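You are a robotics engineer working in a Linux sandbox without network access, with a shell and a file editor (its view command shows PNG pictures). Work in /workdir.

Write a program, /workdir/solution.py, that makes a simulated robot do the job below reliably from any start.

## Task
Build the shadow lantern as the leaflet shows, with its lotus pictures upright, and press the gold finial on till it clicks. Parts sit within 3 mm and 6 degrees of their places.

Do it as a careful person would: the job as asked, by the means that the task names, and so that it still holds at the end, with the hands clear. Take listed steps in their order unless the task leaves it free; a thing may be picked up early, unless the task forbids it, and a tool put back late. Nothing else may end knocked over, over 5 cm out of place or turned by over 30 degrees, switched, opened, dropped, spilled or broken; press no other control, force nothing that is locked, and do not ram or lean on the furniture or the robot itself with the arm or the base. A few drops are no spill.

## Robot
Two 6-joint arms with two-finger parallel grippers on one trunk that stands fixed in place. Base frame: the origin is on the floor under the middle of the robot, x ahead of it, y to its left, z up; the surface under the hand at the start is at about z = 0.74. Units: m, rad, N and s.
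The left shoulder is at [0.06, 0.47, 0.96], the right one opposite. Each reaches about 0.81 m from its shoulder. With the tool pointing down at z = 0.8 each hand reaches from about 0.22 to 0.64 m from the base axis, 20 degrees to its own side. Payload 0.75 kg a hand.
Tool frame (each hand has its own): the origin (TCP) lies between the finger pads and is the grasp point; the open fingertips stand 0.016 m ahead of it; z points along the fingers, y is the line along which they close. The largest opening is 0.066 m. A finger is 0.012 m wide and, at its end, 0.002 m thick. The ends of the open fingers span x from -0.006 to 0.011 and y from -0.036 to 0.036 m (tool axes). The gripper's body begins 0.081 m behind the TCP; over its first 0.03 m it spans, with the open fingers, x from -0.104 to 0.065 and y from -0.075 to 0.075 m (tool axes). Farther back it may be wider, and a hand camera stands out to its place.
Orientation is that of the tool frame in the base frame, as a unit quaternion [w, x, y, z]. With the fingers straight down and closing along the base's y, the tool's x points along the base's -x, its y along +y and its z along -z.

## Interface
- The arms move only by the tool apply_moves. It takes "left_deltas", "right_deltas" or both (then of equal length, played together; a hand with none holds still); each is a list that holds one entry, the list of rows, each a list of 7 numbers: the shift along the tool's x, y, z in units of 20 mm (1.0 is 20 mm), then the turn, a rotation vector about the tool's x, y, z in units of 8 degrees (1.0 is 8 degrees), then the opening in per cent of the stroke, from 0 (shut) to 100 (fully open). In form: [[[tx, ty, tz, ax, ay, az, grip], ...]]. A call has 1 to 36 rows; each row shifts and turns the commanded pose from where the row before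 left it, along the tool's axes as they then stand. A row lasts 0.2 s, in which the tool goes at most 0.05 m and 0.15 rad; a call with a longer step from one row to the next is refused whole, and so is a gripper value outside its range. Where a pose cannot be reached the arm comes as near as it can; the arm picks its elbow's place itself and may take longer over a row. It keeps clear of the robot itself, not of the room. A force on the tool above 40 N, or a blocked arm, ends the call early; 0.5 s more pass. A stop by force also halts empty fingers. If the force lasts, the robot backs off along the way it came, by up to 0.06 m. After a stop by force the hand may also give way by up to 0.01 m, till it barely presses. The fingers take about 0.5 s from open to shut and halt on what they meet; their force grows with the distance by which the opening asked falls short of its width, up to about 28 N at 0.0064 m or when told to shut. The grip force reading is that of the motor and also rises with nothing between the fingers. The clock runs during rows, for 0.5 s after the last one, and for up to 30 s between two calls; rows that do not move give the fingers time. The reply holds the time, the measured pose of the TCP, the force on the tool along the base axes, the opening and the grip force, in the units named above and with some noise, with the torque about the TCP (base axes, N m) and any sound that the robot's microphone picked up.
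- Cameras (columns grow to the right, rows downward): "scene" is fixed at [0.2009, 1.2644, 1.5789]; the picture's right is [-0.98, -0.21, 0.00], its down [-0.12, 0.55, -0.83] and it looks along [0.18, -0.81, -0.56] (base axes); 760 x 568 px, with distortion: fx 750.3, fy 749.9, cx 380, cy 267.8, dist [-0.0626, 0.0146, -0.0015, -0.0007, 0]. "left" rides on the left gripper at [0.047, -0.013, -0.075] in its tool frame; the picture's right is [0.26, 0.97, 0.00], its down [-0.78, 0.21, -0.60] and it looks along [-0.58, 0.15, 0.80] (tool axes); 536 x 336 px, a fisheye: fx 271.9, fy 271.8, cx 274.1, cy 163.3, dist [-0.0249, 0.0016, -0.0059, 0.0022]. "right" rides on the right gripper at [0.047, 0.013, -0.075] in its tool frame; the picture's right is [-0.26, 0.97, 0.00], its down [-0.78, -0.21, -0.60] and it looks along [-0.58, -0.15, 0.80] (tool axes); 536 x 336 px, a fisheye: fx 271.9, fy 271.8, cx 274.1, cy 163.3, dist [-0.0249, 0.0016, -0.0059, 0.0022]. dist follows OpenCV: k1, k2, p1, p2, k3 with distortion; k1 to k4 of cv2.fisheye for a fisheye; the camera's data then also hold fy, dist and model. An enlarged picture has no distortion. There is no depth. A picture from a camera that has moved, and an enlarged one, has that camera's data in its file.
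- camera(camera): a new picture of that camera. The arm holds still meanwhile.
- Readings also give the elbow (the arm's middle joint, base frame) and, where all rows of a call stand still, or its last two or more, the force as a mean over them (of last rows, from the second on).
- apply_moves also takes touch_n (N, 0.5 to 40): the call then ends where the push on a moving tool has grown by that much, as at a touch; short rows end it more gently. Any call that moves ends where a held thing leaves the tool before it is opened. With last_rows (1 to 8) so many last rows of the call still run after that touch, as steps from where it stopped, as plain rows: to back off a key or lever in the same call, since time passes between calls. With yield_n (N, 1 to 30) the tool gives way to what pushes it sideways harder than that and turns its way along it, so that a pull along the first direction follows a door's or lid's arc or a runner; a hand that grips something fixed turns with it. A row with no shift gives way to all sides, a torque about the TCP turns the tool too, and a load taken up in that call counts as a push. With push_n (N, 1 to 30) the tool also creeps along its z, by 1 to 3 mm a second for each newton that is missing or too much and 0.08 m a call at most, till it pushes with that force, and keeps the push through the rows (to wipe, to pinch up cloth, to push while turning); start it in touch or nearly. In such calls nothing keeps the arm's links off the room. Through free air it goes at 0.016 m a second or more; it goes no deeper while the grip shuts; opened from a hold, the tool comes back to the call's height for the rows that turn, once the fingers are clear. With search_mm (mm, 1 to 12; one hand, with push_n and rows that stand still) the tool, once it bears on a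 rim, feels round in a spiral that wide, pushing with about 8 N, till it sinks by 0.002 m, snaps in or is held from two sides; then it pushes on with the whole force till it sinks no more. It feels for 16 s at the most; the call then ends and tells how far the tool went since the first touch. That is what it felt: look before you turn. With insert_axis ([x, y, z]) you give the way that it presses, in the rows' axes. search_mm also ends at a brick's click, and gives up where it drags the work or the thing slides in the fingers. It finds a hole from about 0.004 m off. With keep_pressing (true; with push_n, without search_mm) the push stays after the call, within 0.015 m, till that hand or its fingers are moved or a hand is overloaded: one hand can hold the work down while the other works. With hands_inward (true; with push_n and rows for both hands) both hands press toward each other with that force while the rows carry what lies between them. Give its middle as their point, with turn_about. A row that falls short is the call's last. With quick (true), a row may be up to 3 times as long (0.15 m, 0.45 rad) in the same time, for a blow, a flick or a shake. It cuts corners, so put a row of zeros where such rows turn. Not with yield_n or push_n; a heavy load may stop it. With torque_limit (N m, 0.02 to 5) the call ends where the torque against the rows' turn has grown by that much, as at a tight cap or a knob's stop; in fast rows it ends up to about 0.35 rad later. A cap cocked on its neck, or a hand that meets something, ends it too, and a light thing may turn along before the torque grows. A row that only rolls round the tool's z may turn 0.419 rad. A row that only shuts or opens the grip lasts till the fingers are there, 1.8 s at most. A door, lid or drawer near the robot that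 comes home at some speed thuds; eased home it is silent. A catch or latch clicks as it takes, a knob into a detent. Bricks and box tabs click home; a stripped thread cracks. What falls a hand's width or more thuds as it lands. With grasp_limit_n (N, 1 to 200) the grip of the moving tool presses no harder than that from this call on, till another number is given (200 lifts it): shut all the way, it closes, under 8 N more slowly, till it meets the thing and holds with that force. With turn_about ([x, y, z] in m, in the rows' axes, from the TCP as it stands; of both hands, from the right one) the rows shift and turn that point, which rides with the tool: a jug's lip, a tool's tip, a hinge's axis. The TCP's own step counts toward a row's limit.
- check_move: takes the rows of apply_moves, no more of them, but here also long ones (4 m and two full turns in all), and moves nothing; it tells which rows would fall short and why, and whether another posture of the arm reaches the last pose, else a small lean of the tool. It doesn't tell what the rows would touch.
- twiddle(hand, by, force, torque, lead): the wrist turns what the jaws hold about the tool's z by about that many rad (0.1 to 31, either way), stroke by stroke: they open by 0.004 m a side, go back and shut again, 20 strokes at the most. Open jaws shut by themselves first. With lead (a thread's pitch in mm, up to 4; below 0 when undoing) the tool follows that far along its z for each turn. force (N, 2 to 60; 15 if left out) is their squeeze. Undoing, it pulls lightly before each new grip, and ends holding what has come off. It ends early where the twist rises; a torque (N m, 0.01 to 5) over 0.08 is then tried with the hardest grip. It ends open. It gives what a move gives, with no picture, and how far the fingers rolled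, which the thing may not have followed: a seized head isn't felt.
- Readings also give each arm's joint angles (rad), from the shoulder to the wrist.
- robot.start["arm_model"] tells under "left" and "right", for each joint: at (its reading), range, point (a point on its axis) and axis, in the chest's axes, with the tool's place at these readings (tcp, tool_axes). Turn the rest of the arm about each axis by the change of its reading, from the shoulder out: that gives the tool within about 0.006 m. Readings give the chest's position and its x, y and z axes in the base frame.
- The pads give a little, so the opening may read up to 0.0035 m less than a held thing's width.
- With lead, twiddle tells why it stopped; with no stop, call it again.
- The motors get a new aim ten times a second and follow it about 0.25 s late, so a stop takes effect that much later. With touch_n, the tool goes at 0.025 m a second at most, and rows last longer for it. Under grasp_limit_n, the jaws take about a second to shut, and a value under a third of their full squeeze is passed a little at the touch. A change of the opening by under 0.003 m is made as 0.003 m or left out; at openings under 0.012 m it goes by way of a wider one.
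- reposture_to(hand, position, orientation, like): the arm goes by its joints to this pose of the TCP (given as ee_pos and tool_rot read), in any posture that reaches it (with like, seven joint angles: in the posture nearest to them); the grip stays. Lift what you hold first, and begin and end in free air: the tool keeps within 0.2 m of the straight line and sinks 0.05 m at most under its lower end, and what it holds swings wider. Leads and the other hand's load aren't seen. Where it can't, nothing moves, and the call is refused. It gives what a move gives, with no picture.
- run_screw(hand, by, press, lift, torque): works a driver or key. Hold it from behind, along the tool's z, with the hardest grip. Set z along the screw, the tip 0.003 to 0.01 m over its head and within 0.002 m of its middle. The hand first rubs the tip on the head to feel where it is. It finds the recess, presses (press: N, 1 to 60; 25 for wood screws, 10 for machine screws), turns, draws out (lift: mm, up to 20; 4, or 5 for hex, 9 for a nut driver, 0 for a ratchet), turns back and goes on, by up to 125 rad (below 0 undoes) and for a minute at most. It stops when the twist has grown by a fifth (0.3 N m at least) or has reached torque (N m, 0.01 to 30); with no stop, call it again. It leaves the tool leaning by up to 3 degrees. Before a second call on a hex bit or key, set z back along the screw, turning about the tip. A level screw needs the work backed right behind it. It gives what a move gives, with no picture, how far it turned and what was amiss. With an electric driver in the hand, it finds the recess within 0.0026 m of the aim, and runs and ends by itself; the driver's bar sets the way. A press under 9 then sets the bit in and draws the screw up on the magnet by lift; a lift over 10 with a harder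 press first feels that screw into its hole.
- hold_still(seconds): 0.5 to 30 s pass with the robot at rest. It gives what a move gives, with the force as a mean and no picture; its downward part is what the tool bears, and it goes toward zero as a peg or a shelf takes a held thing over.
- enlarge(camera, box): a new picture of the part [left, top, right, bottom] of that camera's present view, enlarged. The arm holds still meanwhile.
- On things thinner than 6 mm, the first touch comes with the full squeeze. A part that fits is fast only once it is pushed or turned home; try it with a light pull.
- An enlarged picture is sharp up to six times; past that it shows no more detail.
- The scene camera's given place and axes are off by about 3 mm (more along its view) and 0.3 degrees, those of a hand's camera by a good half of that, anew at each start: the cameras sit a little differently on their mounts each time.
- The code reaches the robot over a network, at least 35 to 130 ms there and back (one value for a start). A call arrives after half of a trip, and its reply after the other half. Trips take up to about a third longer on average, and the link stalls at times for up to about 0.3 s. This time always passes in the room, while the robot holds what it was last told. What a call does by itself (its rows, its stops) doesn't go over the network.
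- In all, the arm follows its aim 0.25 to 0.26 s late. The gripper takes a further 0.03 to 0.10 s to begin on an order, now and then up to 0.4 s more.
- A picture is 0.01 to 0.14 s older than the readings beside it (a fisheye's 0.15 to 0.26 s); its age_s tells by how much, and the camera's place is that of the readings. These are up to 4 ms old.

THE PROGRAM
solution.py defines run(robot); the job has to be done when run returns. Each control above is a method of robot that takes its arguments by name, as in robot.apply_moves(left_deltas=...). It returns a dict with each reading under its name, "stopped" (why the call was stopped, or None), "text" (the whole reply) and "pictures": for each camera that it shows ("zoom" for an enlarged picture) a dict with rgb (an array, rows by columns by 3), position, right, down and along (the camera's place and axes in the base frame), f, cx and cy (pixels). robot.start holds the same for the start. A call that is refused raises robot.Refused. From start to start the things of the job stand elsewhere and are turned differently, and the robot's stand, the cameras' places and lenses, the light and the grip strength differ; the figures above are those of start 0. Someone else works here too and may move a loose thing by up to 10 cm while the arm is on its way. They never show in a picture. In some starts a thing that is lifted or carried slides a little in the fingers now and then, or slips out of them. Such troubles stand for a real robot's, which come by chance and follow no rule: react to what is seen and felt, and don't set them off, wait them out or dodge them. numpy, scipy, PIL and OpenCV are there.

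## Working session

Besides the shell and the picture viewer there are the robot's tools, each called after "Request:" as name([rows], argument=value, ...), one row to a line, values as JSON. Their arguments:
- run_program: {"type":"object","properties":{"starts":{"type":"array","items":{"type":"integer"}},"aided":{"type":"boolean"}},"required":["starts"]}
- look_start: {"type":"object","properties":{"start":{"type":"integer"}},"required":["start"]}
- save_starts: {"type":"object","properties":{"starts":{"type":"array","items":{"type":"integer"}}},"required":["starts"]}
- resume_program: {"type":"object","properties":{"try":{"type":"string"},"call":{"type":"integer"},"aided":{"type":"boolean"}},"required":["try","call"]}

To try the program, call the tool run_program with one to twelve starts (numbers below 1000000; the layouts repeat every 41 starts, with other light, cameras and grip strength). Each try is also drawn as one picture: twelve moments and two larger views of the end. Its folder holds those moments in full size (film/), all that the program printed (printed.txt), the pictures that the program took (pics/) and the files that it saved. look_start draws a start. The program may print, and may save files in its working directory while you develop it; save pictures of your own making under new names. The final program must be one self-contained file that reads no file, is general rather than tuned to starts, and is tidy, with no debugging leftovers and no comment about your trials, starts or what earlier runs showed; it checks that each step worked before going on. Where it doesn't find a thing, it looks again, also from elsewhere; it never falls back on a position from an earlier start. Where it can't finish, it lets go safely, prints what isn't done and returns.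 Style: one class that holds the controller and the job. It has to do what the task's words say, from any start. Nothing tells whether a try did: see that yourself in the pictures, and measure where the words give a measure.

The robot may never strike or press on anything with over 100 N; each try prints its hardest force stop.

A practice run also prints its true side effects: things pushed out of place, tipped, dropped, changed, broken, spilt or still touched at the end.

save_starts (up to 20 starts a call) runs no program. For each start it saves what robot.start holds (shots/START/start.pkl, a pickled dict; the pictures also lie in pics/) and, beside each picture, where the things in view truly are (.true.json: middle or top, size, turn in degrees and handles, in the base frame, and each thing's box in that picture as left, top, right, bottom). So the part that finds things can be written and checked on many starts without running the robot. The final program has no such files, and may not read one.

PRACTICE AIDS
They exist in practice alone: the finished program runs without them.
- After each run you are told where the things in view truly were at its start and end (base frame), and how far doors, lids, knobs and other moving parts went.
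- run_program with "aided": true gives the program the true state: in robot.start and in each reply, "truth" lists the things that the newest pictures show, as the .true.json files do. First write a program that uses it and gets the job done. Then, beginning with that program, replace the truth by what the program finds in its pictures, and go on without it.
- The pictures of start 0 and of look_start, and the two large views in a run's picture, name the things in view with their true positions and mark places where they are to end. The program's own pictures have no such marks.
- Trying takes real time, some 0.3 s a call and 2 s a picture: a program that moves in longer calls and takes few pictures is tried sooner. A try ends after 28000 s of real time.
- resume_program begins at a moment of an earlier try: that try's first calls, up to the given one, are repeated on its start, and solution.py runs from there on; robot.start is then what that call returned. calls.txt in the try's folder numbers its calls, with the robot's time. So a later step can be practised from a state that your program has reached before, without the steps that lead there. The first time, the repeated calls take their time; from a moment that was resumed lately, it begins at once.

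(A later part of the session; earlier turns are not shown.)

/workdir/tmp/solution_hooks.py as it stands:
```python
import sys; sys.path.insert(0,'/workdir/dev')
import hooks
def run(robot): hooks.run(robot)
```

Request:
run_program(starts=[909,911,915,917,918,919,920,926,928,930,937,939])

```text
start 909: the program ran to its end; ended at 1493 s after 729 calls; force stops 0; side effects: none; picture: runs/055_start909/film.png
truly, at the start (base frame, m): lantern base middle [0.462, 0.0, 0.799], turned -86.0 degrees; lantern post middle [0.561, 0.368, 0.827], turned -90.0 degrees; lantern post middle [0.561, 0.308, 0.827], turned -90.0 degrees; lantern post middle [0.562, 0.248, 0.827], turned -90.0 degrees; lantern post middle [0.562, 0.188, 0.827], turned -90.0 degrees; lantern roof middle [0.388, 0.346, 0.776], turned -131.0 degrees; lotus panel middle [0.492, -0.22, 0.809], turned -90.0 degrees; lotus panel middle [0.492, -0.352, 0.809], turned -90.0 degrees; lotus panel middle [0.562, -0.22, 0.809], turned -90.0 degrees; lotus panel middle [0.562, -0.352, 0.809], turned -90.0 degrees; battery tea light middle [0.38, -0.115, 0.755], turned 180.0 degrees; battery tea light middle [0.397, -0.45, 0.764], turned -126.0 degrees; shadow drum middle [0.627, -0.311, 0.773], turned -159.0 degrees; lantern finial middle [0.454, 0.109, 0.751], turned 167.0 degrees; lantern panel board middle [0.449, -0.287, 0.753], turned -90.0 degrees
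truly, at the end (base frame, m): lantern base middle [0.462, 0.0, 0.799], turned -86.0 degrees; lantern post middle [0.521, -0.051, 0.825], turned -86.0 degrees; lantern post middle [0.513, 0.059, 0.825], turned -176.0 degrees; lantern post middle [0.403, 0.051, 0.825], turned -176.0 degrees; lantern post middle [0.411, -0.059, 0.825], turned -176.0 degrees; lantern roof middle [0.462, -0.001, 0.914], turned 5.0 degrees; lotus panel middle [0.408, -0.004, 0.827], turned -86.0 degrees; lotus panel middle [0.517, 0.004, 0.827], turned -86.0 degrees; lotus panel middle [0.457, 0.055, 0.827], turned -175.0 degrees; lotus panel middle [0.466, -0.056, 0.827], turned -176.0 degrees; lantern finial middle [0.462, -0.001, 0.949], turned 84.0 degrees
The lantern is built.

start 911: the program ran to its end; ended at 1622 s after 778 calls; force stops 0; side effects: none; picture: runs/055_start911/film.png
truly, at the start (base frame, m): lantern base middle [0.511, 0.105, 0.799], turned -90.0 degrees; lantern post middle [0.548, 0.451, 0.827], turned -93.0 degrees; lantern post middle [0.545, 0.392, 0.827], turned -93.0 degrees; lantern post middle [0.542, 0.332, 0.827], turned -93.0 degrees; lantern post middle [0.539, 0.272, 0.827], turned -93.0 degrees; lantern roof middle [0.392, 0.513, 0.775], turned -176.0 degrees; lotus panel middle [0.493, -0.124, 0.809], turned -90.0 degrees; lotus panel middle [0.493, -0.256, 0.809], turned -90.0 degrees; lotus panel middle [0.563, -0.124, 0.809], turned -90.0 degrees; lotus panel middle [0.563, -0.256, 0.809], turned -90.0 degrees; battery tea light middle [0.522, -0.032, 0.764], turned 49.0 degrees; battery tea light middle [0.51, -0.368, 0.764], turned -77.0 degrees; shadow drum middle [0.318, 0.095, 0.768], turned 65.0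 degrees; lantern finial middle [0.438, 0.275, 0.761], turned 67.0 degrees; lantern post board middle [0.439, 0.367, 0.753], turned -93.0 degrees; lantern panel board middle [0.45, -0.19, 0.753], turned -90.0 degrees
truly, at the end (base frame, m): lantern base middle [0.51, 0.105, 0.799], turned -90.0 degrees; lantern post middle [0.565, 0.051, 0.825], turned 0.0 degrees; lantern post middle [0.564, 0.161, 0.825], turned 0.0 degrees; lantern post middle [0.455, 0.05, 0.825], turned -179.0 degrees; lantern post middle [0.455, 0.16, 0.825], turned -90.0 degrees; lantern roof middle [0.51, 0.105, 0.914], turned 90.0 degrees; lotus panel middle [0.51, 0.16, 0.827], turned 0.0 degrees; lotus panel middle [0.565, 0.106, 0.827], turned -90.0 degrees; lotus panel middle [0.454, 0.105, 0.827], turned -90.0 degrees; lotus panel middle [0.51, 0.05, 0.827], turned 0.0 degrees; battery tea light middle [0.509, 0.078, 0.771], turned -151.0 degrees; shadow drum middle [0.51, 0.105, 0.834], turned 105.0 degrees; lantern finial middle [0.51, 0.105, 0.949], turned 81.0 degrees; cake box leaflet middle [0.38, -0.751, 0.873], turned 0.0 degrees; lantern post board middle [0.439, 0.367, 0.753], turned -93.0 degrees
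The lantern is built.

start 915: the program ran to its end; ended at 1579 s after 779 calls; force stops 0; side effects: none; picture: runs/055_start915/film.png
truly, at the start (base frame, m): lantern base middle [0.493, 0.073, 0.799], turned -99.0 degrees; lantern post middle [0.524, 0.445, 0.827], turned -87.0 degrees; lantern post middle [0.526, 0.385, 0.827], turned -87.0 degrees; lantern post middle [0.529, 0.325, 0.827], turned -87.0 degrees; lantern post middle [0.532, 0.265, 0.827], turned -87.0 degrees; lantern roof middle [0.416, 0.444, 0.776], turned -83.0 degrees; lotus panel middle [0.485, -0.107, 0.809], turned -86.0 degrees; lotus panel middle [0.494, -0.239, 0.809], turned -86.0 degrees; lotus panel middle [0.555, -0.103, 0.809], turned -86.0 degrees; lotus panel middle [0.564, -0.234, 0.809], turned -86.0 degrees; battery tea light middle [0.321, -0.024, 0.755], turned -175.0 degrees; battery tea light middle [0.316, -0.335, 0.764], turned 165.0 degrees; shadow drum middle [0.308, 0.05, 0.768], turned 90.0 degrees; lantern finial middle [0.305, 0.231, 0.761], turned 136.0 degrees; lantern panel board middle [0.447, -0.176, 0.753], turned -86.0 degrees; lantern post board middle [0.423, 0.35, 0.753], turned -87.0 degrees
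truly, at the end (base frame, m): lantern base middle [0.493, 0.072, 0.799], turned -99.0 degrees; lantern post middle [0.538, 0.009, 0.825], turned -9.0 degrees; lantern post middle [0.556, 0.118, 0.825], turned -9.0 degrees; lantern post middle [0.43, 0.027, 0.825], turned -99.0 degrees; lantern post middle [0.447, 0.136, 0.825], turned -100.0 degrees; lantern roof middle [0.493, 0.073, 0.914], turned 171.0 degrees; lotus panel middle [0.548, 0.063, 0.827], turned -99.0 degrees; lotus panel middle [0.439, 0.082, 0.827], turned -99.0 degrees; lotus panel middle [0.484, 0.018, 0.827], turned -9.0 degrees; battery tea light middle [0.496, 0.099, 0.771], turned -16.0 degrees; battery tea light middle [0.488, 0.046, 0.771], turned -71.0 degrees; shadow drum middle [0.493, 0.072, 0.834], turned 110.0 degrees; lantern finial middle [0.493, 0.073, 0.949], turned 82.0 degrees; lantern post board middle [0.423, 0.35, 0.753], turned -87.0 degrees; cake box leaflet middle [0.38, -0.751, 0.873], turned 0.0 degrees
The lantern is built.

start 917: the program ran to its end; ended at 1667 s after 807 calls; force stops 0; side effects: none; picture: runs/055_start917/film.png
truly, at the start (base frame, m): lantern base middle [0.5, 0.085, 0.799], turned -72.0 degrees; lantern post middle [0.557, 0.429, 0.827], turned -96.0 degrees; lantern post middle [0.551, 0.369, 0.827], turned -96.0 degrees; lantern post middle [0.545, 0.31, 0.827], turned -96.0 degrees; lantern post middle [0.54, 0.25, 0.827], turned -96.0 degrees; lantern roof middle [0.441, 0.435, 0.776], turned 7.0 degrees; lotus panel middle [0.473, -0.139, 0.809], turned -87.0 degrees; lotus panel middle [0.481, -0.271, 0.809], turned -87.0 degrees; lotus panel middle [0.543, -0.135, 0.809], turned -87.0 degrees;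 lotus panel middle [0.551, -0.266, 0.809], turned -87.0 degrees; battery tea light middle [0.627, -0.201, 0.755], turned -90.0 degrees; battery tea light middle [0.346, -0.385, 0.755], turned 9.0 degrees; shadow drum middle [0.38, -0.169, 0.778], turned -69.0 degrees; lantern finial middle [0.32, 0.131, 0.751], turned -109.0 degrees; cake box leaflet middle [0.38, -0.751, 0.873], turned 0.0 degrees; red cake box left front ear middle [0.276, -0.929, 0.741], turned to -0.0 degrees (shut 90.0, open 0.0)
truly, at the end (base frame, m): lantern base middle [0.5, 0.085, 0.799], turned -72.0 degrees; lantern post middle [0.569, 0.05, 0.825], turned -72.0 degrees; lantern post middle [0.464, 0.016, 0.825], turned -72.0 degrees; lantern post middle [0.536, 0.155, 0.825], turned -162.0 degrees; lantern post middle [0.43, 0.121, 0.825], turned -162.0 degrees; lantern roof middle [0.5, 0.085, 0.914], turned 18.0 degrees; lotus panel middle [0.448, 0.068, 0.827], turned -72.0 degrees; lotus panel middle [0.516, 0.032, 0.827], turned -162.0 degrees; battery tea light middle [0.507, 0.059, 0.771], turned 98.0 degrees; shadow drum middle [0.5, 0.085, 0.834], turned 51.0 degrees; lantern finial middle [0.5, 0.085, 0.949], turned 143.0 degrees; cake box leaflet middle [0.38, -0.751, 0.873], turned 0.0 degrees
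truly, parts that move: red cake box left front ear turns from 90 (shut) to 0 (open) degrees: -0 at the start, -0 to -0 on the way, -0 at the end
Trying again, since the right hand has met something.
The lantern is built.

start 918: the program ran to its end; ended at 1636 s after 782 calls; force stops 0; side effects: none; picture: runs/055_start918/film.png
truly, at the start (base frame, m): lantern base middle [0.551, 0.057, 0.799], turned -76.0 degrees; lantern post middle [0.585, 0.402, 0.827], turned -93.0 degrees; lantern post middle [0.582, 0.342, 0.827], turned -93.0 degrees; lantern post middle [0.578, 0.282, 0.827], turned -93.0 degrees; lantern post middle [0.575, 0.223, 0.827], turned -93.0 degrees; lantern roof middle [0.462, 0.425, 0.776], turned 108.0 degrees; lotus panel middle [0.52, -0.145, 0.809], turned -88.0 degrees; lotus panel middle [0.525, -0.277, 0.809], turned -88.0 degrees; lotus panel middle [0.59, -0.142, 0.809], turned -88.0 degrees; lotus panel middle [0.594, -0.274, 0.809], turned -88.0 degrees; battery tea light middle [0.33, -0.045, 0.755], turned 8.0 degrees; battery tea light middle [0.416, 0.02, 0.764], turned 155.0 degrees; shadow drum middle [0.403, -0.085, 0.778], turned 98.0 degrees; lantern finial middle [0.378, 0.207, 0.761], turned -149.0 degrees; cake box leaflet middle [0.43, -0.751, 0.873], turned 0.0 degrees; red cake box left front ear middle [0.326, -0.93, 0.741], turned to -0.0 degrees (shut 90.0, open 0.0)
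truly, at the end (base frame, m): lantern base middle [0.551, 0.056, 0.799], turned -76.0 degrees; lantern post middle [0.618, 0.015, 0.825], turned -76.0 degrees; lantern post middle [0.511, -0.011, 0.825], turned -76.0 degrees; lantern post middle [0.592, 0.122, 0.825], turned 14.0 degrees; lantern post middle [0.485, 0.096, 0.825], turned -166.0 degrees; lantern roof middle [0.552, 0.055, 0.914], turned -166.0 degrees; lotus panel middle [0.564, 0.003, 0.827], turned -166.0 degrees; lotus panel middle [0.498, 0.042, 0.827], turned -76.0 degrees; lantern finial middle [0.552, 0.055, 0.949], turned 162.0 degrees
truly, parts that move: red cake box left front ear turns from 90 (shut) to 0 (open) degrees: -0 at the start, -0 to -0 on the way, -0 at the end
The lantern is built.

start 919: the program ran to its end; ended at 1668 s after 818 calls; force stops 0; side effects: none; picture: runs/055_start919/film.png
truly, at the start (base frame, m): lantern base middle [0.447, -0.043, 0.799], turned -67.0 degrees; lantern post middle [0.494, 0.316, 0.827], turned -87.0 degrees; lantern post middle [0.497, 0.256, 0.827], turned -87.0 degrees; lantern post middle [0.501, 0.196, 0.827], turned -87.0 degrees; lantern post middle [0.504, 0.136, 0.827], turned -87.0 degrees; lantern roof middle [0.333, 0.369, 0.775], turned 68.0 degrees; lotus panel middle [0.449, -0.258, 0.809], turned -93.0 degrees; lotus panel middle [0.443, -0.389, 0.809], turned -93.0 degrees; lotus panel middle [0.519, -0.261, 0.809], turned -93.0 degrees; lotus panel middle [0.513, -0.393, 0.809], turned -93.0 degrees; battery tea light middle [0.414, -0.388, 0.773], turned -6.0 degrees; battery tea light middle [0.592, -0.41, 0.755], turned -91.0 degrees; shadow drum middle [0.281, -0.177, 0.775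], turned -72.0 degrees; lantern finial middle [0.243, -0.016, 0.751], turned 152.0 degrees; lantern post board middle [0.394, 0.22, 0.753], turned -87.0 degrees; lantern panel board middle [0.403, -0.322, 0.753], turned -93.0 degrees
truly, at the end (base frame, m): lantern base middle [0.447, -0.043, 0.799], turned -67.0 degrees; lantern post middle [0.52, -0.072, 0.825], turned -68.0 degrees; lantern post middle [0.476, 0.029, 0.825], turned -157.0 degrees; lantern post middle [0.375, -0.014, 0.825], turned -157.0 degrees; lantern post middle [0.418, -0.115, 0.825], turned 113.0 degrees; lantern roof middle [0.447, -0.044, 0.914], turned -156.0 degrees; lotus panel middle [0.426, 0.008, 0.827], turned -157.0 degrees; lotus panel middle [0.497, -0.021, 0.827], turned -67.0 degrees; lotus panel middle [0.396, -0.065, 0.827], turned 113.0 degrees; lotus panel middle [0.469, -0.093, 0.827], turned -157.0 degrees; battery tea light middle [0.436, -0.018, 0.771], turned 147.0 degrees; shadow drum middle [0.447, -0.043, 0.834], turned -121.0 degrees; lantern finial middle [0.447, -0.044, 0.949], turned -123.0 degrees; lantern panel board middle [0.403, -0.322, 0.753], turned -93.0 degrees
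Trying again, since the roof 1 has been moved.
The lantern is built.

start 920: the program ran to its end; ended at 1687 s after 819 calls; force stops 0; side effects: none; picture: runs/055_start920/film.png
truly, at the start (base frame, m): lantern base middle [0.453, 0.118, 0.799], turned -74.0 degrees; lantern post middle [0.547, 0.499, 0.827], turned -89.0 degrees; lantern post middle [0.547, 0.439, 0.827], turned -89.0 degrees; lantern post middle [0.548, 0.379, 0.827], turned -89.0 degrees; lantern post middle [0.549, 0.319, 0.827], turned -89.0 degrees; lantern roof middle [0.401, 0.392, 0.776], turned 170.0 degrees; lotus panel middle [0.466, -0.092, 0.809], turned -86.0 degrees; lotus panel middle [0.475, -0.223, 0.809], turned -86.0 degrees; lotus panel middle [0.536, -0.087, 0.809], turned -86.0 degrees; lotus panel middle [0.544, -0.219, 0.809], turned -86.0 degrees; battery tea light middle [0.32, 0.023, 0.764], turned -112.0 degrees; battery tea light middle [0.628, -0.113, 0.764], turned -4.0 degrees; shadow drum middle [0.352, -0.24, 0.778], turned 91.0 degrees; lantern finial middle [0.495, 0.556, 0.751], turned 148.0 degrees; lantern panel board middle [0.427, -0.16, 0.753], turned -86.0 degrees; lantern post board middle [0.443, 0.407, 0.753], turned -89.0 degrees
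truly, at the end (base frame, m): lantern base middle [0.453, 0.118, 0.799], turned -74.0 degrees; lantern post middle [0.521, 0.08, 0.825], turned -74.0 degrees; lantern post middle [0.416, 0.05, 0.825], turned -165.0 degrees; lantern post middle [0.491, 0.186, 0.825], turned -164.0 degrees; lantern post middle [0.385, 0.156, 0.825], turned -164.0 degrees; lantern roof middle [0.454, 0.118, 0.914], turned 105.0 degrees; lotus panel middle [0.401, 0.103, 0.827], turned -74.0 degrees; lotus panel middle [0.469, 0.066, 0.827], turned -164.0 degrees; lotus panel middle [0.439, 0.171, 0.827], turned 16.0 degrees; battery tea light middle [0.46, 0.091, 0.771], turned -107.0 degrees; shadow drum middle [0.453, 0.119, 0.834], turned -148.0 degrees; lantern finial middle [0.454, 0.118, 0.949], turned 85.0 degrees; cake box leaflet middle [0.38, -0.701, 0.873], turned 0.0 degrees; lantern post board middle [0.443, 0.407, 0.753], turned -89.0 degrees
The lantern is built.

start 926: the program ran to its end; ended at 1472 s after 724 calls; force stops 0; side effects: none; picture: runs/055_start926/film.png
truly, at the start (base frame, m): lantern base middle [0.479, 0.061, 0.799], turned -88.0 degrees; lantern post middle [0.544, 0.425, 0.827], turned -87.0 degrees; lantern post middle [0.548, 0.366, 0.827], turned -87.0 degrees; lantern post middle [0.552, 0.306, 0.827], turned -87.0 degrees; lantern post middle [0.555, 0.246, 0.827], turned -87.0 degrees; lantern roof middle [0.377, 0.445, 0.776], turned 33.0 degrees; lotus panel middle [0.497, -0.214, 0.809], turned -91.0 degrees; lotus panel middle [0.496, -0.346, 0.809], turned -91.0 degrees; lotus panel middle [0.567, -0.214, 0.809], turned -91.0 degrees; lotus panel middle [0.566, -0.346, 0.809], turned -91.0 degrees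; battery tea light middle [0.314, -0.243, 0.773], turned 171.0 degrees; battery tea light middle [0.404, -0.387, 0.773], turned -180.0 degrees; shadow drum middle [0.326, -0.322, 0.778], turned 51.0 degrees; lantern finial middle [0.369, 0.087, 0.751], turned -40.0 degrees; lantern panel board middle [0.453, -0.279, 0.753], turned -91.0 degrees; lantern post board middle [0.445, 0.329, 0.753], turned -87.0 degrees
truly, at the end (base frame, m): lantern base middle [0.479, 0.06, 0.799], turned -87.0 degrees; lantern post middle [0.536, 0.007, 0.825], turned -87.0 degrees; lantern post middle [0.426, 0.003, 0.825], turned -178.0 degrees; lantern post middle [0.531, 0.117, 0.825], turned -87.0 degrees; lantern post middle [0.421, 0.113, 0.825], turned -177.0 degrees; lantern roof middle [0.479, 0.059, 0.914], turned -88.0 degrees; lotus panel middle [0.534, 0.062, 0.827], turned -87.0 degrees; lotus panel middle [0.482, 0.005, 0.827], turned -178.0 degrees; lotus panel middle [0.476, 0.114, 0.827], turned 3.0 degrees; lotus panel middle [0.424, 0.057, 0.827], turned -87.0 degrees; lantern finial middle [0.479, 0.059, 0.949], turned 40.0 degrees
The lantern is built.

start 928: the program ran to its end; ended at 1560 s after 774 calls; force stops 0; side effects: none; picture: runs/055_start928/film.png
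truly, at the start (base frame, m): lantern base middle [0.48, 0.18, 0.799], turned -90.0 degrees; lantern post middle [0.557, 0.498, 0.827], turned -99.0 degrees; lantern post middle [0.548, 0.439, 0.827], turned -99.0 degrees; lantern post middle [0.539, 0.38, 0.827], turned -99.0 degrees; lantern post middle [0.53, 0.32, 0.827], turned -99.0 degrees; lantern roof middle [0.412, 0.586, 0.775], turned 116.0 degrees; lotus panel middle [0.477, -0.018, 0.809], turned -90.0 degrees; lotus panel middle [0.477, -0.15, 0.809], turned -90.0 degrees; lotus panel middle [0.547, -0.017, 0.809], turned -90.0 degrees; lotus panel middle [0.547, -0.149, 0.809], turned -90.0 degrees; battery tea light middle [0.392, -0.251, 0.755], turned -176.0 degrees; battery tea light middle [0.298, -0.162, 0.773], turned 77.0 degrees; shadow drum middle [0.337, 0.167, 0.768], turned 58.0 degrees; lantern finial middle [0.293, 0.319, 0.761], turned -85.0 degrees; lantern panel board middle [0.434, -0.084, 0.753], turned -90.0 degrees; lantern post board middle [0.44, 0.425, 0.753], turned -99.0 degrees
truly, at the end (base frame, m): lantern base middle [0.48, 0.181, 0.799], turned -90.0 degrees; lantern post middle [0.425, 0.235, 0.825], turned -89.0 degrees; lantern post middle [0.535, 0.235, 0.825], turned -90.0 degrees; lantern post middle [0.535, 0.126, 0.825], turned -90.0 degrees; lantern post middle [0.425, 0.126, 0.825], turned -90.0 degrees; lantern roof middle [0.48, 0.181, 0.914], turned 0.0 degrees; lotus panel middle [0.48, 0.235, 0.827], turned 0.0 degrees; lotus panel middle [0.535, 0.18, 0.827], turned -89.0 degrees; lotus panel middle [0.425, 0.181, 0.827], turned -90.0 degrees; lotus panel middle [0.481, 0.126, 0.827], turned 0.0 degrees; battery tea light middle [0.481, 0.207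, 0.771], turned -104.0 degrees; battery tea light middle [0.48, 0.153, 0.771], turned -166.0 degrees; shadow drum middle [0.48, 0.181, 0.834], turned 75.0 degrees; lantern finial middle [0.48, 0.181, 0.949], turned 71.0 degrees; cake box leaflet middle [0.38, -0.651, 0.873], turned 0.0 degrees; lantern post board middle [0.44, 0.425, 0.753], turned -99.0 degrees
The lantern is built.

start 930: the program ran to its end; ended at 1564 s after 775 calls; force stops 0; side effects: none; picture: runs/055_start930/film.png
truly, at the start (base frame, m): lantern base middle [0.475, 0.042, 0.799], turned -82.0 degrees; lantern post middle [0.552, 0.371, 0.827], turned -97.0 degrees; lantern post middle [0.545, 0.311, 0.827], turned -97.0 degrees; lantern post middle [0.537, 0.252, 0.827], turned -97.0 degrees; lantern post middle [0.53, 0.192, 0.827], turned -97.0 degrees; lantern roof middle [0.428, 0.429, 0.776], turned 145.0 degrees; lotus panel middle [0.493, -0.174, 0.809], turned -90.0 degrees; lotus panel middle [0.493, -0.306, 0.809], turned -90.0 degrees; lotus panel middle [0.563, -0.174, 0.809], turned -90.0 degrees; lotus panel middle [0.563, -0.306, 0.809], turned -90.0 degrees; battery tea light middle [0.487, -0.394, 0.764], turned -79.0 degrees; battery tea light middle [0.335, -0.332, 0.773], turned -26.0 degrees; shadow drum middle [0.436, -0.309, 0.778], turned -154.0 degrees; lantern finial middle [0.32, -0.073, 0.751], turned 96.0 degrees; lantern panel board middle [0.45, -0.24, 0.753], turned -90.0 degrees; lantern post board middle [0.437, 0.295, 0.753], turned -97.0 degrees
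truly, at the end (base frame, m): lantern base middle [0.471, 0.04, 0.799], turned -82.0 degrees; lantern post middle [0.532, -0.006, 0.826], turned -82.0 degrees; lantern post middle [0.518, 0.102, 0.825], turned -172.0 degrees; lantern post middle [0.423, -0.021, 0.826], turned -172.0 degrees; lantern post middle [0.408, 0.087, 0.825], turned -172.0 degrees; lantern roof middle [0.471, 0.041, 0.915], turned 7.0 degrees; lotus panel middle [0.478, -0.013, 0.827], turned -172.0 degrees; lotus panel middle [0.464, 0.095, 0.827], turned 8.0 degrees; lotus panel middle [0.416, 0.034, 0.827], turned -82.0 degrees; battery tea light middle [0.474, 0.013, 0.771], turned 148.0 degrees; shadow drum middle [0.471, 0.041, 0.834], turned -75.0 degrees; lantern finial middle [0.471, 0.041, 0.949], turned 151.0 degrees
The lantern is built.

start 937: the program ran to its end; ended at 1108 s after 535 calls; force stops 0; side effects: none; picture: runs/055_start937/film.png
truly, at the start (base frame, m): lantern base middle [0.498, 0.039, 0.799], turned -94.0 degrees; lantern post middle [0.557, 0.379, 0.827], turned -95.0 degrees; lantern post middle [0.552, 0.319, 0.827], turned -95.0 degrees; lantern post middle [0.547, 0.259, 0.827], turned -95.0 degrees; lantern post middle [0.542, 0.199, 0.827], turned -95.0 degrees; lantern roof middle [0.444, 0.462, 0.774], turned 170.0 degrees; lotus panel middle [0.484, -0.169, 0.809], turned -90.0 degrees; lotus panel middle [0.484, -0.301, 0.809], turned -90.0 degrees; lotus panel middle [0.554, -0.169, 0.809], turned -90.0 degrees; lotus panel middle [0.554, -0.301, 0.809], turned -90.0 degrees; battery tea light middle [0.359, -0.413, 0.764], turned -2.0 degrees; battery tea light middle [0.293, -0.245, 0.773], turned 124.0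 degrees; shadow drum middle [0.413, -0.171, 0.778], turned 58.0 degrees; lantern finial middle [0.368, -0.013, 0.751], turned 138.0 degrees; lantern post board middle [0.445, 0.298, 0.753], turned -95.0 degrees; lantern panel board middle [0.441, -0.235, 0.753], turned -90.0 degrees
truly, at the end (base frame, m): lantern base middle [0.498, 0.038, 0.799], turned -94.0 degrees; lantern post middle [0.549, -0.021, 0.825], turned -4.0 degrees; lantern post middle [0.556, 0.089, 0.825], turned -4.0 degrees; lantern post middle [0.439, -0.013, 0.825], turned 176.0 degrees; lantern post middle [0.447, 0.097, 0.825], turned -95.0 degrees; lantern roof middle [0.444, 0.462, 0.774], turned 170.0 degrees; lotus panel middle [0.484, -0.169, 0.809], turned -90.0 degrees; lotus panel middle [0.35, 0.199, 0.752], turned -1.0 degrees; lotus panel middle [0.554, -0.169, 0.809], turned -90.0 degrees; lotus panel middle [0.554, -0.301, 0.809], turned -90.0 degrees; battery tea light middle [0.496, 0.011, 0.772], turned -113.0 degrees; battery tea light middle [0.499, 0.065, 0.772], turned 46.0 degrees; shadow drum middle [0.498, 0.038, 0.834], turned 141.0 degrees; lantern finial middle [0.368, -0.013, 0.751], turned 138.0 degrees
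Trying again, since there is no way to bring the panel 3 to its place.
Trying again, since there is no way to bring the panel 3 to its place.
Trying again, since there is no way to bring the panel 3 to its place.
Trying again, since there is no way to bring the panel 3 to its place.
Trying again, since there is no way to bring the panel 3 to its place.
Trying again, since there is no way to bring the panel 3 to its place.
Trying again, since there is no way to bring the panel 3 to its place.
Trying again, since there is no way to bring the panel 3 to its place.
Trying again, since there is no way to bring the panel 3 to its place.
Trying again, since there is no way to bring the panel 3 to its place.
Trying again, since there is no way to bring the panel 3 to its place.
Giving up, since the panel 3 could not be put in its place.
Not in place: panel, panel, panel, panel, roof, finial.

start 939: the program ran to its end; ended at 1830 s after 906 calls; force stops 0; side effects: none; picture: runs/055_start939/film.png
truly, at the start (base frame, m): lantern base middle [0.497, 0.061, 0.799], turned -65.0 degrees; lantern post middle [0.551, 0.426, 0.827], turned -87.0 degrees; lantern post middle [0.554, 0.366, 0.827], turned -87.0 degrees; lantern post middle [0.557, 0.306, 0.827], turned -87.0 degrees; lantern post middle [0.56, 0.246, 0.827], turned -87.0 degrees; lantern roof middle [0.379, 0.384, 0.776], turned 152.0 degrees; lotus panel middle [0.494, -0.211, 0.809], turned -94.0 degrees; lotus panel middle [0.483, -0.343, 0.809], turned -94.0 degrees; lotus panel middle [0.563, -0.217, 0.809], turned -94.0 degrees; lotus panel middle [0.553, -0.349, 0.809], turned -94.0 degrees; battery tea light middle [0.451, -0.423, 0.764], turned -14.0 degrees; battery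 tea light middle [0.317, -0.429, 0.755], turned 172.0 degrees; shadow drum middle [0.378, -0.146, 0.778], turned 161.0 degrees; lantern finial middle [0.3, 0.031, 0.751], turned -166.0 degrees; lantern panel board middle [0.446, -0.274, 0.753], turned -94.0 degrees
truly, at the end (base frame, m): lantern base middle [0.497, 0.061, 0.799], turned -65.0 degrees; lantern post middle [0.571, 0.035, 0.825], turned -65.0 degrees; lantern post middle [0.471, -0.012, 0.825], turned -65.0 degrees; lantern post middle [0.524, 0.134, 0.825], turned -155.0 degrees; lantern post middle [0.424, 0.088, 0.825], turned -155.0 degrees; lantern roof middle [0.498, 0.062, 0.915], turned -64.0 degrees; lotus panel middle [0.521, 0.011, 0.827], turned -155.0 degrees; lotus panel middle [0.474, 0.111, 0.827], turned 25.0 degrees; lotus panel middle [0.447, 0.037, 0.827], turned -64.0 degrees; lantern finial middle [0.498, 0.062, 0.949], turned 132.0 degrees
The lantern is built.
```

View /workdir/runs/055_start937/film.png

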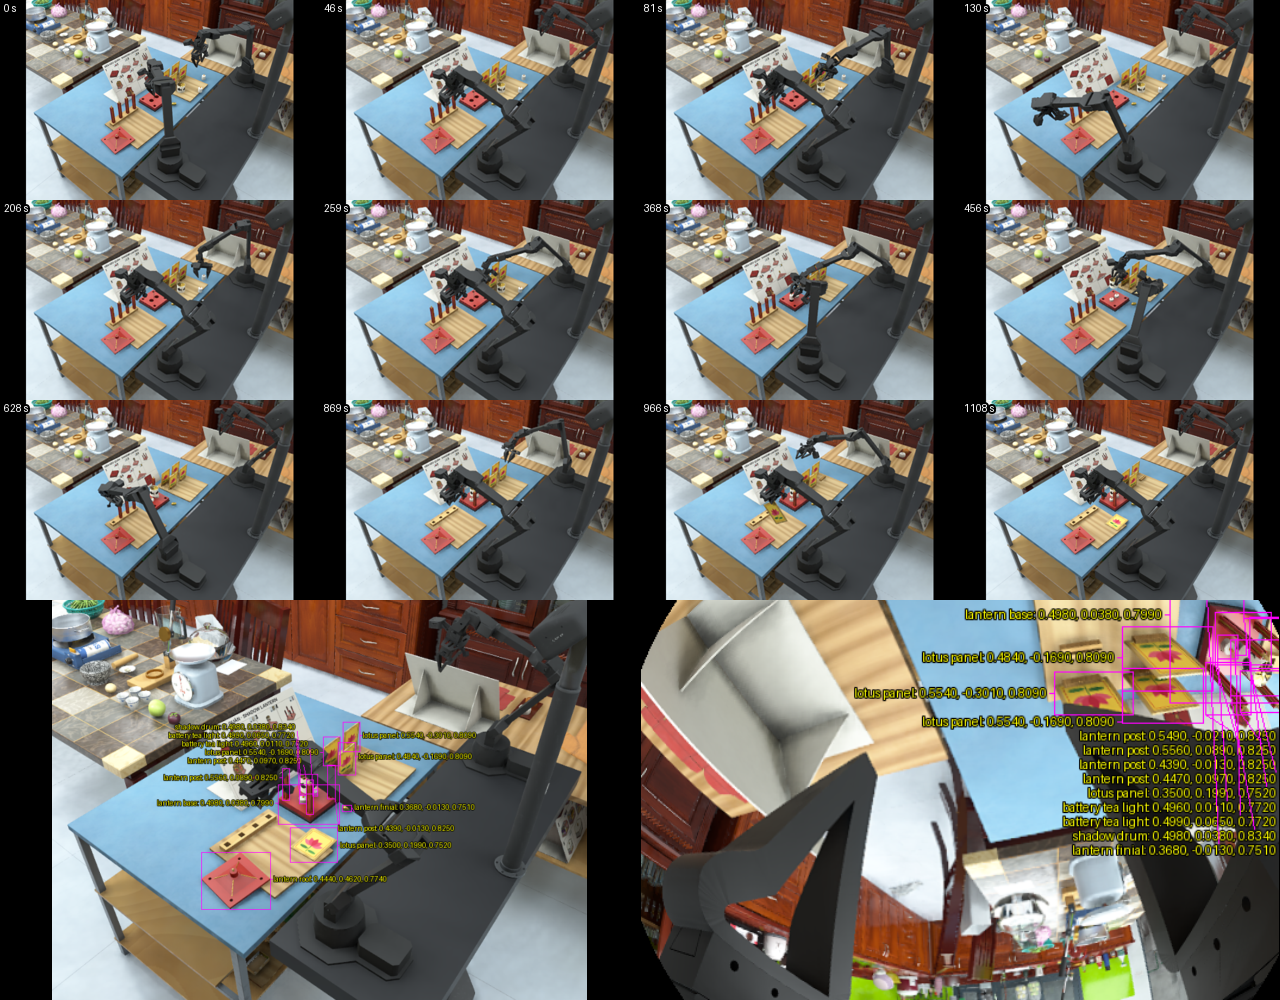

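```bash
cd /workdir/runs/055_start937 && ls | head -20; ls pics | grep png | tail -75 | tr '\n' ' '; sed -n '340,440p' calls.txt | awk '{printf "%s:%s:%s ",$1,$2,substr($4,1,3)}'; head -3 calls.txt; cat printed.txt | head -5
```

```text
calls.txt
film
film.png
pics
printed.txt
solution.py
244_zoom.png 247_zoom.png 248_zoom.png 263_zoom.png 264_zoom.png 267_zoom.png 268_zoom.png 272_zoom.png 273_zoom.png 276_zoom.png 279_zoom.png 283_zoom.png 299_zoom.png 303_zoom.png 304_zoom.png 314_zoom.png 315_zoom.png 319_zoom.png 320_zoom.png 325_zoom.png 327_zoom.png 331_zoom.png 345_zoom.png 348_zoom.png 349_zoom.png 357_zoom.png 358_zoom.png 362_zoom.png 363_zoom.png 367_zoom.png 369_zoom.png 374_zoom.png 387_zoom.png 390_zoom.png 391_zoom.png 403_zoom.png 404_zoom.png 408_zoom.png 409_zoom.png 414_zoom.png 416_zoom.png 420_zoom.png 433_zoom.png 436_zoom.png 437_zoom.png 445_zoom.png 446_zoom.png 450_zoom.png 451_zoom.png 454_zoom.png 456_zoom.png 461_zoom.png 472_zoom.png 474_zoom.png 475_zoom.png 494_zoom.png 496_zoom.png 502_zoom.png 504_zoom.png 510_zoom.png 513_zoom.png 519_zoom.png 521_zoom.png 527_zoom.png 529_zoom.png 535_zoom.png 537_zoom.png 544_zoom.png 546_zoom.png 552_zoom.png 554_zoom.png 560_zoom.png 562_zoom.png 568_zoom.png 570_zoom.png 340:722.5:app 341:724.5:app 342:729.8:app 343:729.9:enl 344:737.9:app 345:737.9:enl 346:738.0:enl 347:742.1:app 348:744.5:app 349:746.8:app 350:749.2:app 351:751.5:app 352:753.9:app 353:756.3:app 354:757.9:app 355:759.4:app 356:761.0:app 357:762.6:app 358:762.6:enl 359:762.7:enl 360:764.9:app 361:766.5:app 362:768.2:app 363:768.3:enl 364:768.3:enl 365:775.5:app 366:776.7:app 367:779.6:app 368:779.6:enl 369:784.5:app 370:784.6:enl 371:787.3:app 372:788.5:app 373:790.0:app 374:790.1:enl 375:792.5:app 376:794.9:app 377:796.9:app 378:799.2:app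 379:801.6:app 380:802.8:app 381:803.7:app 382:805.3:app 383:806.7:app 384:808.7:app 385:810.6:app 386:816.3:app 387:816.4:enl 388:824.8:app 389:824.9:enl 390:824.9:enl 391:829.2:app 392:831.6:app 393:833.1:app 394:834.7:app 395:836.3:app 396:837.9:app 397:839.4:app 398:839.5:enl 399:839.6:enl 400:842.1:app 401:843.6:app 402:845.6:app 403:845.7:enl 404:845.7:enl 405:849.8:app 406:852.9:app 407:852.9:enl 408:857.5:app 409:857.5:enl 410:863.0:app 411:866.8:app 412:868.8:app 413:868.8:enl 414:871.3:app 415:872.5:app 416:874.9:app 417:876.0:app 418:877.0:app 419:878.6:app 420:880.0:app 421:883.7:app 422:884.8:app 423:889.1:app 424:889.2:enl 425:894.0:app 426:894.0:enl 427:894.1:enl 428:902.9:app 429:904.0:app 430:905.4:app 431:907.8:app 432:910.1:app 433:911.3:app 434:912.3:app 435:913.5:app 436:915.0:app 437:918.0:app 438:919.2:app 439:920.2:app 440:921.4:app 1 0.8 s reposture_to
2 1.6 s reposture_to
3 4.6 s apply_moves
Trying again, since there is no way to bring the panel 3 to its place.
Trying again, since there is no way to bring the panel 3 to its place.
Trying again, since there is no way to bring the panel 3 to its place.
Trying again, since there is no way to bring the panel 3 to its place.
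Trying again, since there is no way to bring the panel 3 to its place.
```

```bash
cd /workdir/runs/055_start937 && sed -n '440,540p' calls.txt | awk '{printf "%s:%s:%s ",$1,$2,substr($4,1,3)}'; ls film; cd /workdir; P=runs/055_start937/pics; python3 tmp/mont.py tmp/m.png 5 0.55 $P/{454,456,461,472,474,475,494,496,502,504}_zoom.png; cat tmp/mont.py
```

```text
440:921.4:app 441:922.3:app 442:926.9:app 443:928.3:app 444:931.9:app 445:932.0:enl 446:937.8:app 447:937.9:enl 448:941.9:app 449:942.9:app 450:944.0:app 451:945.0:app 452:947.3:app 453:947.4:enl 454:951.6:app 455:951.7:enl 456:955.8:app 457:956.8:app 458:957.9:app 459:958.9:app 460:961.1:app 461:961.2:enl 462:966.5:app 463:966.5:enl 464:970.6:app 465:971.6:app 466:972.8:app 467:973.7:app 468:975.8:app 469:975.8:enl 470:980.9:app 471:981.0:enl 472:985.3:app 473:986.3:app 474:987.5:app 475:988.4:app 476:991.7:app 477:991.7:enl 478:996.2:app 479:996.2:enl 480:1000.1:app 481:1001.1:app 482:1002.3:app 483:1003.2:app 484:1006.3:app 485:1006.3:enl 486:1012.4:app 487:1012.4:enl 488:1016.5:app 489:1017.6:app 490:1018.8:app 491:1019.7:app 492:1021.8:app 493:1021.8:enl 494:1026.9:app 495:1027.0:enl 496:1030.8:app 497:1031.8:app 498:1032.9:app 499:1033.9:app 500:1036.3:app 501:1036.4:enl 502:1040.4:app 503:1040.5:enl 504:1044.0:app 505:1045.0:app 506:1046.2:app 507:1047.1:app 508:1049.3:app 509:1049.4:enl 510:1053.4:app 511:1053.5:enl 512:1057.3:app 513:1058.3:app 514:1059.5:app 515:1060.5:app 516:1062.5:app 517:1062.5:enl 518:1069.6:app 519:1069.6:enl 520:1073.2:app 521:1074.2:app 522:1077.7:app 523:1079.8:app 524:1082.0:app 525:1084.0:app 526:1086.0:app 527:1087.9:app 528:1089.9:app 529:1091.5:app 530:1092.7:app 531:1094.9:app 532:1098.3:app 533:1099.4:app 534:1100.4:app 535:1107.6:app 00_0s.png
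01_46s.png
02_81s.png
03_130s.png
04_206s.png
05_259s.png
06_368s.png
07_456s.png
08_628s.png
09_869s.png
10_966s.png
11_1108s.png
import sys, cv2, numpy as np
def mont(files, out, cols=2, scale=1.0):
    ims=[cv2.imread(f) for f in files]
    ims=[cv2.resize(i,None,fx=scale,fy=scale,interpolation=cv2.INTER_AREA if scale<1 else cv2.INTER_CUBIC) for i in ims]
    h=max(i.shape[0] for i in ims); w=max(i.shape[1] for i in ims)
    rows=(len(ims)+cols-1)//cols
    M=np.zeros((rows*h,cols*w,3),np.uint8)
    for k,i in enumerate(ims):
        M[k//cols*h:k//cols*h+i.shape[0],k%cols*w:k%cols*w+i.shape[1]]=i
    cv2.imwrite(out,M)
if __name__=='__main__':
    mont(sys.argv[4:],sys.argv[1],int(sys.argv[2]),float(sys.argv[3]))
```

View /workdir/tmp/m.png

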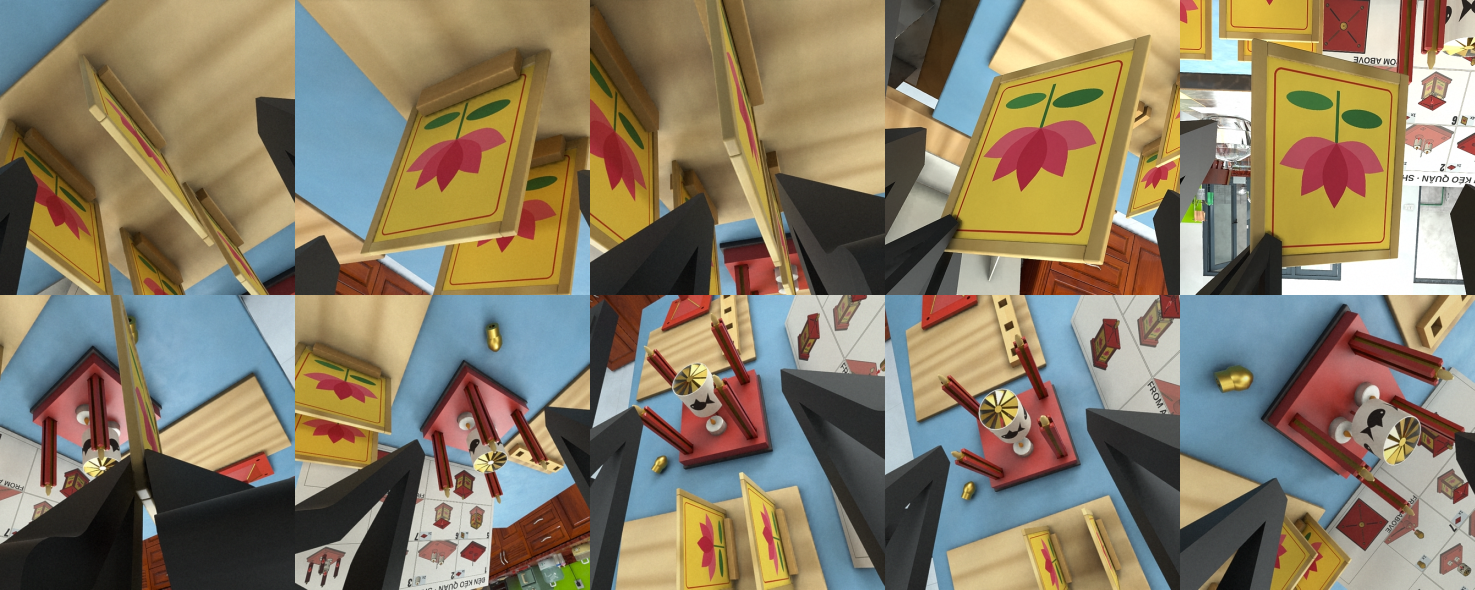

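```bash
cd /workdir && sed -n 1,149p dev/hooks.py | cut -c1-260; sed -n 260,300p dev/hooks.py; cp tmp/solution_hooks.py solution.py
```

```text
"""Development logging, wrapped round lantern.py without changing it."""
import functools, pickle, time, traceback, os
import numpy as np, cv2
import lantern as L
from lantern import world
np.set_printoptions(precision=1,suppress=True,linewidth=220)
LOG=open('log.txt' if '/runs/' in os.getcwd() else '/workdir/tmp/log.txt','a',buffering=1); T0=time.time(); DEPTH=[0]; STATE={'calls':0,'views':0,'robot_s':0}
def log(*a): print('%5.0f #%-3d'%(time.time()-T0,STATE['calls'])+' '*DEPTH[0],*a,file=LOG)
def brief(x):
    if isinstance(x,L.Record): return getattr(x,'name','rec')
    if isinstance(x,np.ndarray):
        if x.shape==(4,4): return 'T%s'%np.round(x[:3,3]*1e3,1)
        return str(np.round(x,2).tolist()) if x.size<=6 else 'a%s'%(x.shape,)
    if isinstance(x,(list,tuple)): return '['+','.join(map(brief,x))+']' if len(x)<5 else 'list%d'%len(x)
    if isinstance(x,dict): return 'dict'
    if isinstance(x,float): return '%.3g'%x
    return str(x)[:40]
def wrap(name,after=None,enter=False):
    f=getattr(L.LanternBuilder,name,None)
    if f is None: return
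    @functools.wraps(f)
    def g(self,*a,**k):
        t=time.process_time()
        if enter: log('>',name,*map(brief,a))
        DEPTH[0]+=1
        try: r=f(self,*a,**k)
        except Exception as e:
            DEPTH[0]-=1; log('!',name,type(e).__name__,e); raise
        DEPTH[0]-=1
        extra=after(self,r,*a,**k) if after else ''
        if extra is not None: log(name,*([] if enter else map(brief,a[:2])),'->',brief(r),extra,'cpu %.1f'%(time.process_time()-t) if time.process_time()-t>.5 else '')
        return r
    setattr(L.LanternBuilder,name,g)
SEEN={}
KNOWN=__import__('re').compile(r'(clock|(left|right)_[\w ]+|(left|right) joints allow.*|chest \w+|stops so far): ')
def watch(truth):
    for t in truth:
        if t['name']=='lantern base' or 'board' in t['name'] or 'leaflet' in t['name']:
            c=np.array(t['centre']); p=SEEN.setdefault(t['name'],(c,t['yaw']))
            if np.abs(c-p[0]).max()>.0035 or abs(t['yaw']-p[1])>2.5: log('MOVED',t['name'],(c-p[0])*1e3,t['yaw']-p[1]); SEEN[t['name']]=(c,t['yaw'])
class Spy:
    def __init__(s,robot): s.robot=robot; s.start=robot.start; s.Refused=robot.Refused; s.truth=robot.start.get('truth')
    def __getattr__(s,n):
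        def f(**k):
            t=time.time(); r=getattr(s.robot,n)(**k); STATE['calls']+=1; STATE['robot_s']+=time.time()-t
            s.clock=r.get('clock',getattr(s,'clock',0))
            if r.get('truth'): s.truth=r['truth']; watch(r['truth'])
            if n=='enlarge': s.picture=r['pictures']['zoom']; s.box=k['box']
            odd=[l for l in r['text'].split('\n') if not KNOWN.match(l)]
            if n not in('enlarge','camera') and (odd or r['stopped']): log('TEXT',n,r['stopped'],' | '.join(odd)[:600])
            return r
        return f
def light(t): return (t.name,L.world(t),None if t.parent is None else t.parent.name)
def after_snap(self,v,arm,*a):
    i=STATE['views']; STATE['views']+=1; v.name='v%d'%i; p=self.robot.picture
    os.makedirs('v',exist_ok=True); cv2.imwrite('v/%03d.png'%i,p['rgb'][...,::-1])
    pickle.dump(dict(f=p['f'],cx=p['cx'],cy=p['cy'],pose=v.pose,arm=arm.name,call=STATE['calls'],truth=self.robot.truth,things=[light(t) for t in self.things],
        arms={a.name:dict(joints=a.joints,width=a.width,offsets=a.offsets,mount=a.mount,footing=a.footing) for a in self.arms}),open('v/%03d.pkl'%i,'wb'))
    return 'f %.0f'%p['f']
def after_follow(self,r,arm,path,*a,**k):
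    MOVES.append((arm.name,arm.aim,arm.joints-arm.offsets,arm.rising,arm.offsets,np.array(path)[-6:],arm.load and arm.load.name,np.array(self.reply[arm.name+'_contact_force'])))
    e=L.difference(arm.pose,L.forward(arm,arm.wish))*1e3
    return 'dq %s e %s w %.1f F %s'%((arm.joints-arm.wish)*1e3*(2*arm.rising-1),e[:3],arm.width*1e3,np.array(self.reply[arm.name+'_contact_force']))+' '+''.join('-+'[i] for i in arm.rising)
MOVES=[]
def after_adjust(self,r,s):
    pickle.dump((s,[a.given.mount for a in self.arms],self.base.pose,self.robot.start.get('truth')),open('sight.pkl','wb'))
    return 'base %s yaw %.1f '%(self.base.pose[:3,3]*1e3,np.degrees(np.arctan2(*self.base.pose[[1,0],0])))+' '.join('%s %s %s'%(a.offsets*1e3,L.difference(a.mount,a.given.mount)*1e3,L.difference(a.footing,a.given.footing)*1e3) for a in self.arms)
def after_calibrate(self,r):
    b=[t for t in self.robot.truth or [] if t['name']=='lantern base']
    save(self)
    return 'TRUE %s'%[(t['centre'],t['yaw']) for t in b]
wrap('enlarge',after_snap); wrap('follow',after_follow); wrap('adjust',after_adjust); wrap('calibrate',after_calibrate,True)
wrap('synchronise',lambda s,r,a:'aim-read %s'%((a.aim-a.joints+a.offsets)*1e3))
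wrap('route',lambda s,r,*a,**k:None if r and len(r)==1 else '')
for n in('vantage','locate'): wrap(n)
wrap('overview',lambda s,r:'',True)
def pose_text(T): return '%s ax%s%s'%(np.round(T[:3,3]*1e3,1),np.round(np.degrees(T[:2,2]),1),' DOWN' if T[2,2]<-.3 else '')
def true_text(self,part):
    c=L.middle(part); ts=[t for t in self.robot.truth or [] if part.name[:-2] in t['name'] and 'board' not in t['name']]
    if not ts: return ''
    t=min(ts,key=lambda t:L.length(t['centre']-c)); return 'mine-true %s tilt %d'%((c-t['centre'])*1e3,t['tilt'])
def seated_text(self,part):
    T=self.robot.truth or []; b=[t for t in T if t['name']=='lantern base']; c=L.middle(part); ts=[t for t in T if part.name[:-2] in t['name'] and 'board' not in t['name']]
    if not b or not ts: return ''
    t=min(ts,key=lambda t:L.length(t['centre']-c)); return 'TRUEREL%s'%((np.array(t['centre'])-[*b[0]['centre'][:2],.74])@L.turn(2,np.radians(b[0]['yaw']))[:3,:3]*1e3)
def overlay(v,things,scene):
    im=v.image[...,::-1].copy()
    for e in L.matches([v],things,scene,L.MM):
        ok=(e.weights>.3)&(np.abs(e.offsets)<np.maximum(1,.4*L.MM*e.scale))
        for p,o,t in zip(e.pixels,ok,e.telling): cv2.circle(im,tuple(np.round(p*8).astype(int).tolist()),8,((0,255,0) if o else (255,0,255)) if t else ((255,255,0) if o else (128,0,128)),-1,cv2.LINE_AA,3)
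    return im
_agree=L.agreement
def agreement(views,things,scene):
    if not views: return _agree(views,things,scene)
    r=_agree(views,things,scene); who=__import__('sys')._getframe(1).f_code.co_name
    if who not in('locate','find_board'): log(' agree',things[0].name,'%.2f'%r,[v.name for v in views])
    if who!='find_board':
        os.makedirs('o',exist_ok=True); key=(views[-1].name,things[0].name,who)
        if r>BEST.get(key,-1):
            BEST[key]=r; cv2.imwrite('o/%s_%s_%s.jpg'%(views[-1].name,things[0].name.replace(' ',''),who),np.hstack([overlay(v,things,scene) for v in views[:4]]))
    return r
BEST={}; L.agreement=agreement
def way_text(s,w,*a): return 'cost %.1f %s %s tool z %s'%(w.cost,w.arm.name,'hand' if w.seat is None else w.seat.name,np.round(w.tool[:3,2],2).tolist())
wrap('plan',way_text)
wrap('examine',lambda s,r,part,*a:pose_text(world(part))+' '+true_text(s,part))
wrap('relocate',lambda s,r,t:pose_text(t.pose)+' yaw %.1f'%np.degrees(np.arctan2(*t.pose[[1,0],0]))); wrap('gather_sightings')
wrap('find_board',lambda s,r,v,k,*a:str([(t.name,pose_text(t.pose)) for t in s.things if t.name==k+' board'])); wrap('find_leaflet',lambda s,r,*a:s.things[-1].name+pose_text(s.things[-1].pose)); wrap('still_there'); wrap('lower'); wrap('will_be_hemmed_in'); wr
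wrap('grip',lambda s,r,arm,part:'w %.1f '%(arm.width*1e3)+pose_text(part.pose))
wrap('release',lambda s,r,arm:'w %.1f '%(arm.width*1e3))
def after_sight(s,r,arm,seat,*a):
    t='inhand '+pose_text(arm.load.pose)
    if seat: t+=' rel '+pose_text(L.inverse(L.world(seat))@L.world(arm.load))+' base '+pose_text(s.base.pose)[:20]+' yaw %.2f'%np.degrees(np.arctan2(*s.base.pose[[1,0],0]))
    return t+' '+true_text(s,arm.load)
wrap('sight_load',after_sight)
wrap('wiggle',lambda s,r,arm:'push %.1f'%arm.push); wrap('settle',lambda s,r,arm,tool,tol,point=np.zeros(3),*a:'miss %s'%((L.apply(arm.pose,point)-L.apply(tool,point)).mean(0)*1e3))
wrap('check_seat',lambda s,r,part,seat:'%s %s'%(seated_text(s,part),true_text(s,part)))
for n in('pick','place','hand_over','press','recover','draw_board','put_aside','search'): wrap(n,lambda *a:None,True)
wrap('take_stock',lambda s,r:save(s) or '',True); wrap('install',lambda s,r,seat:save(s) or '',True)
wrap('inspect_posts',lambda *a:'',True)
_start=int(os.getcwd().split('start')[-1].split('_')[0]) if '/runs/' in os.getcwd() else 0
DROPS={2:['tea light 1','post 2'],3:['drum 1','finial 1'],4:['roof 1','post 4'],5:['panel 2'],6:['roof 1']}.get(_start//41,[])
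_follow=L.LanternBuilder.follow
def follow(self,arm,path,*a,**k):
    if arm.load and arm.load.name in DROPS and len(path)>6 and __import__('sys')._getframe(1).f_code.co_name=='travel':
        DROPS.remove(arm.load.name); n=np.random.default_rng(_start+len(DROPS)).integers(1,len(path))
        if _start//41==6: n=max(1,int(len(path)*(0.12+0.07*(_start%12))))
        _follow(self,arm,path[:n],0); log('DROP',arm.load.name,n,len(path),L.middle(arm.load)*1e3)
        self.robot.apply_moves(**{arm.name+'_deltas':[[[0]*6+[100]]*4+[[0]*6+[0]]*4]}); path=path[n:n+1]
    return _follow(self,arm,path,*a,**k)
L.LanternBuilder.follow=follow
_print=print
L.print=lambda *a:(log('PRINT',*a),_print(*a))
def run(robot,job=None):
    if TUMBLES: job=tumble_job
    import glob
    spy=Spy(robot); clock=robot.start['clock']; go=job or L.LanternBuilder.run
    if clock>0:
        f=min(sorted(glob.glob('/workdir/runs/*_start%s/ck/*_*.pkl'%os.getcwd().split('start')[-1]))[::-1],key=lambda f:abs(float(f.split('_')[-1][:-4])-clock)); log('clock',clock); b=restore(f,spy); log('resumed',f); go=job or resumed
    else: b=L.LanternBuilder(spy)
    try: go(b)
    except Exception: log(traceback.format_exc()); print(traceback.format_exc()[-300:])
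    pickle.dump(MOVES,open('moves.pkl','wb'))
    log('END',STATE,'cpu %.0f'%time.process_time(),'rss',__import__('resource').getrusage(0).ru_maxrss//1000)
def resumed(b):
    if any(p not in b.things and p.pose is None for p in b.parts): b.take_stock()
    b.build()
    b.withdraw()

# checkpoints
```

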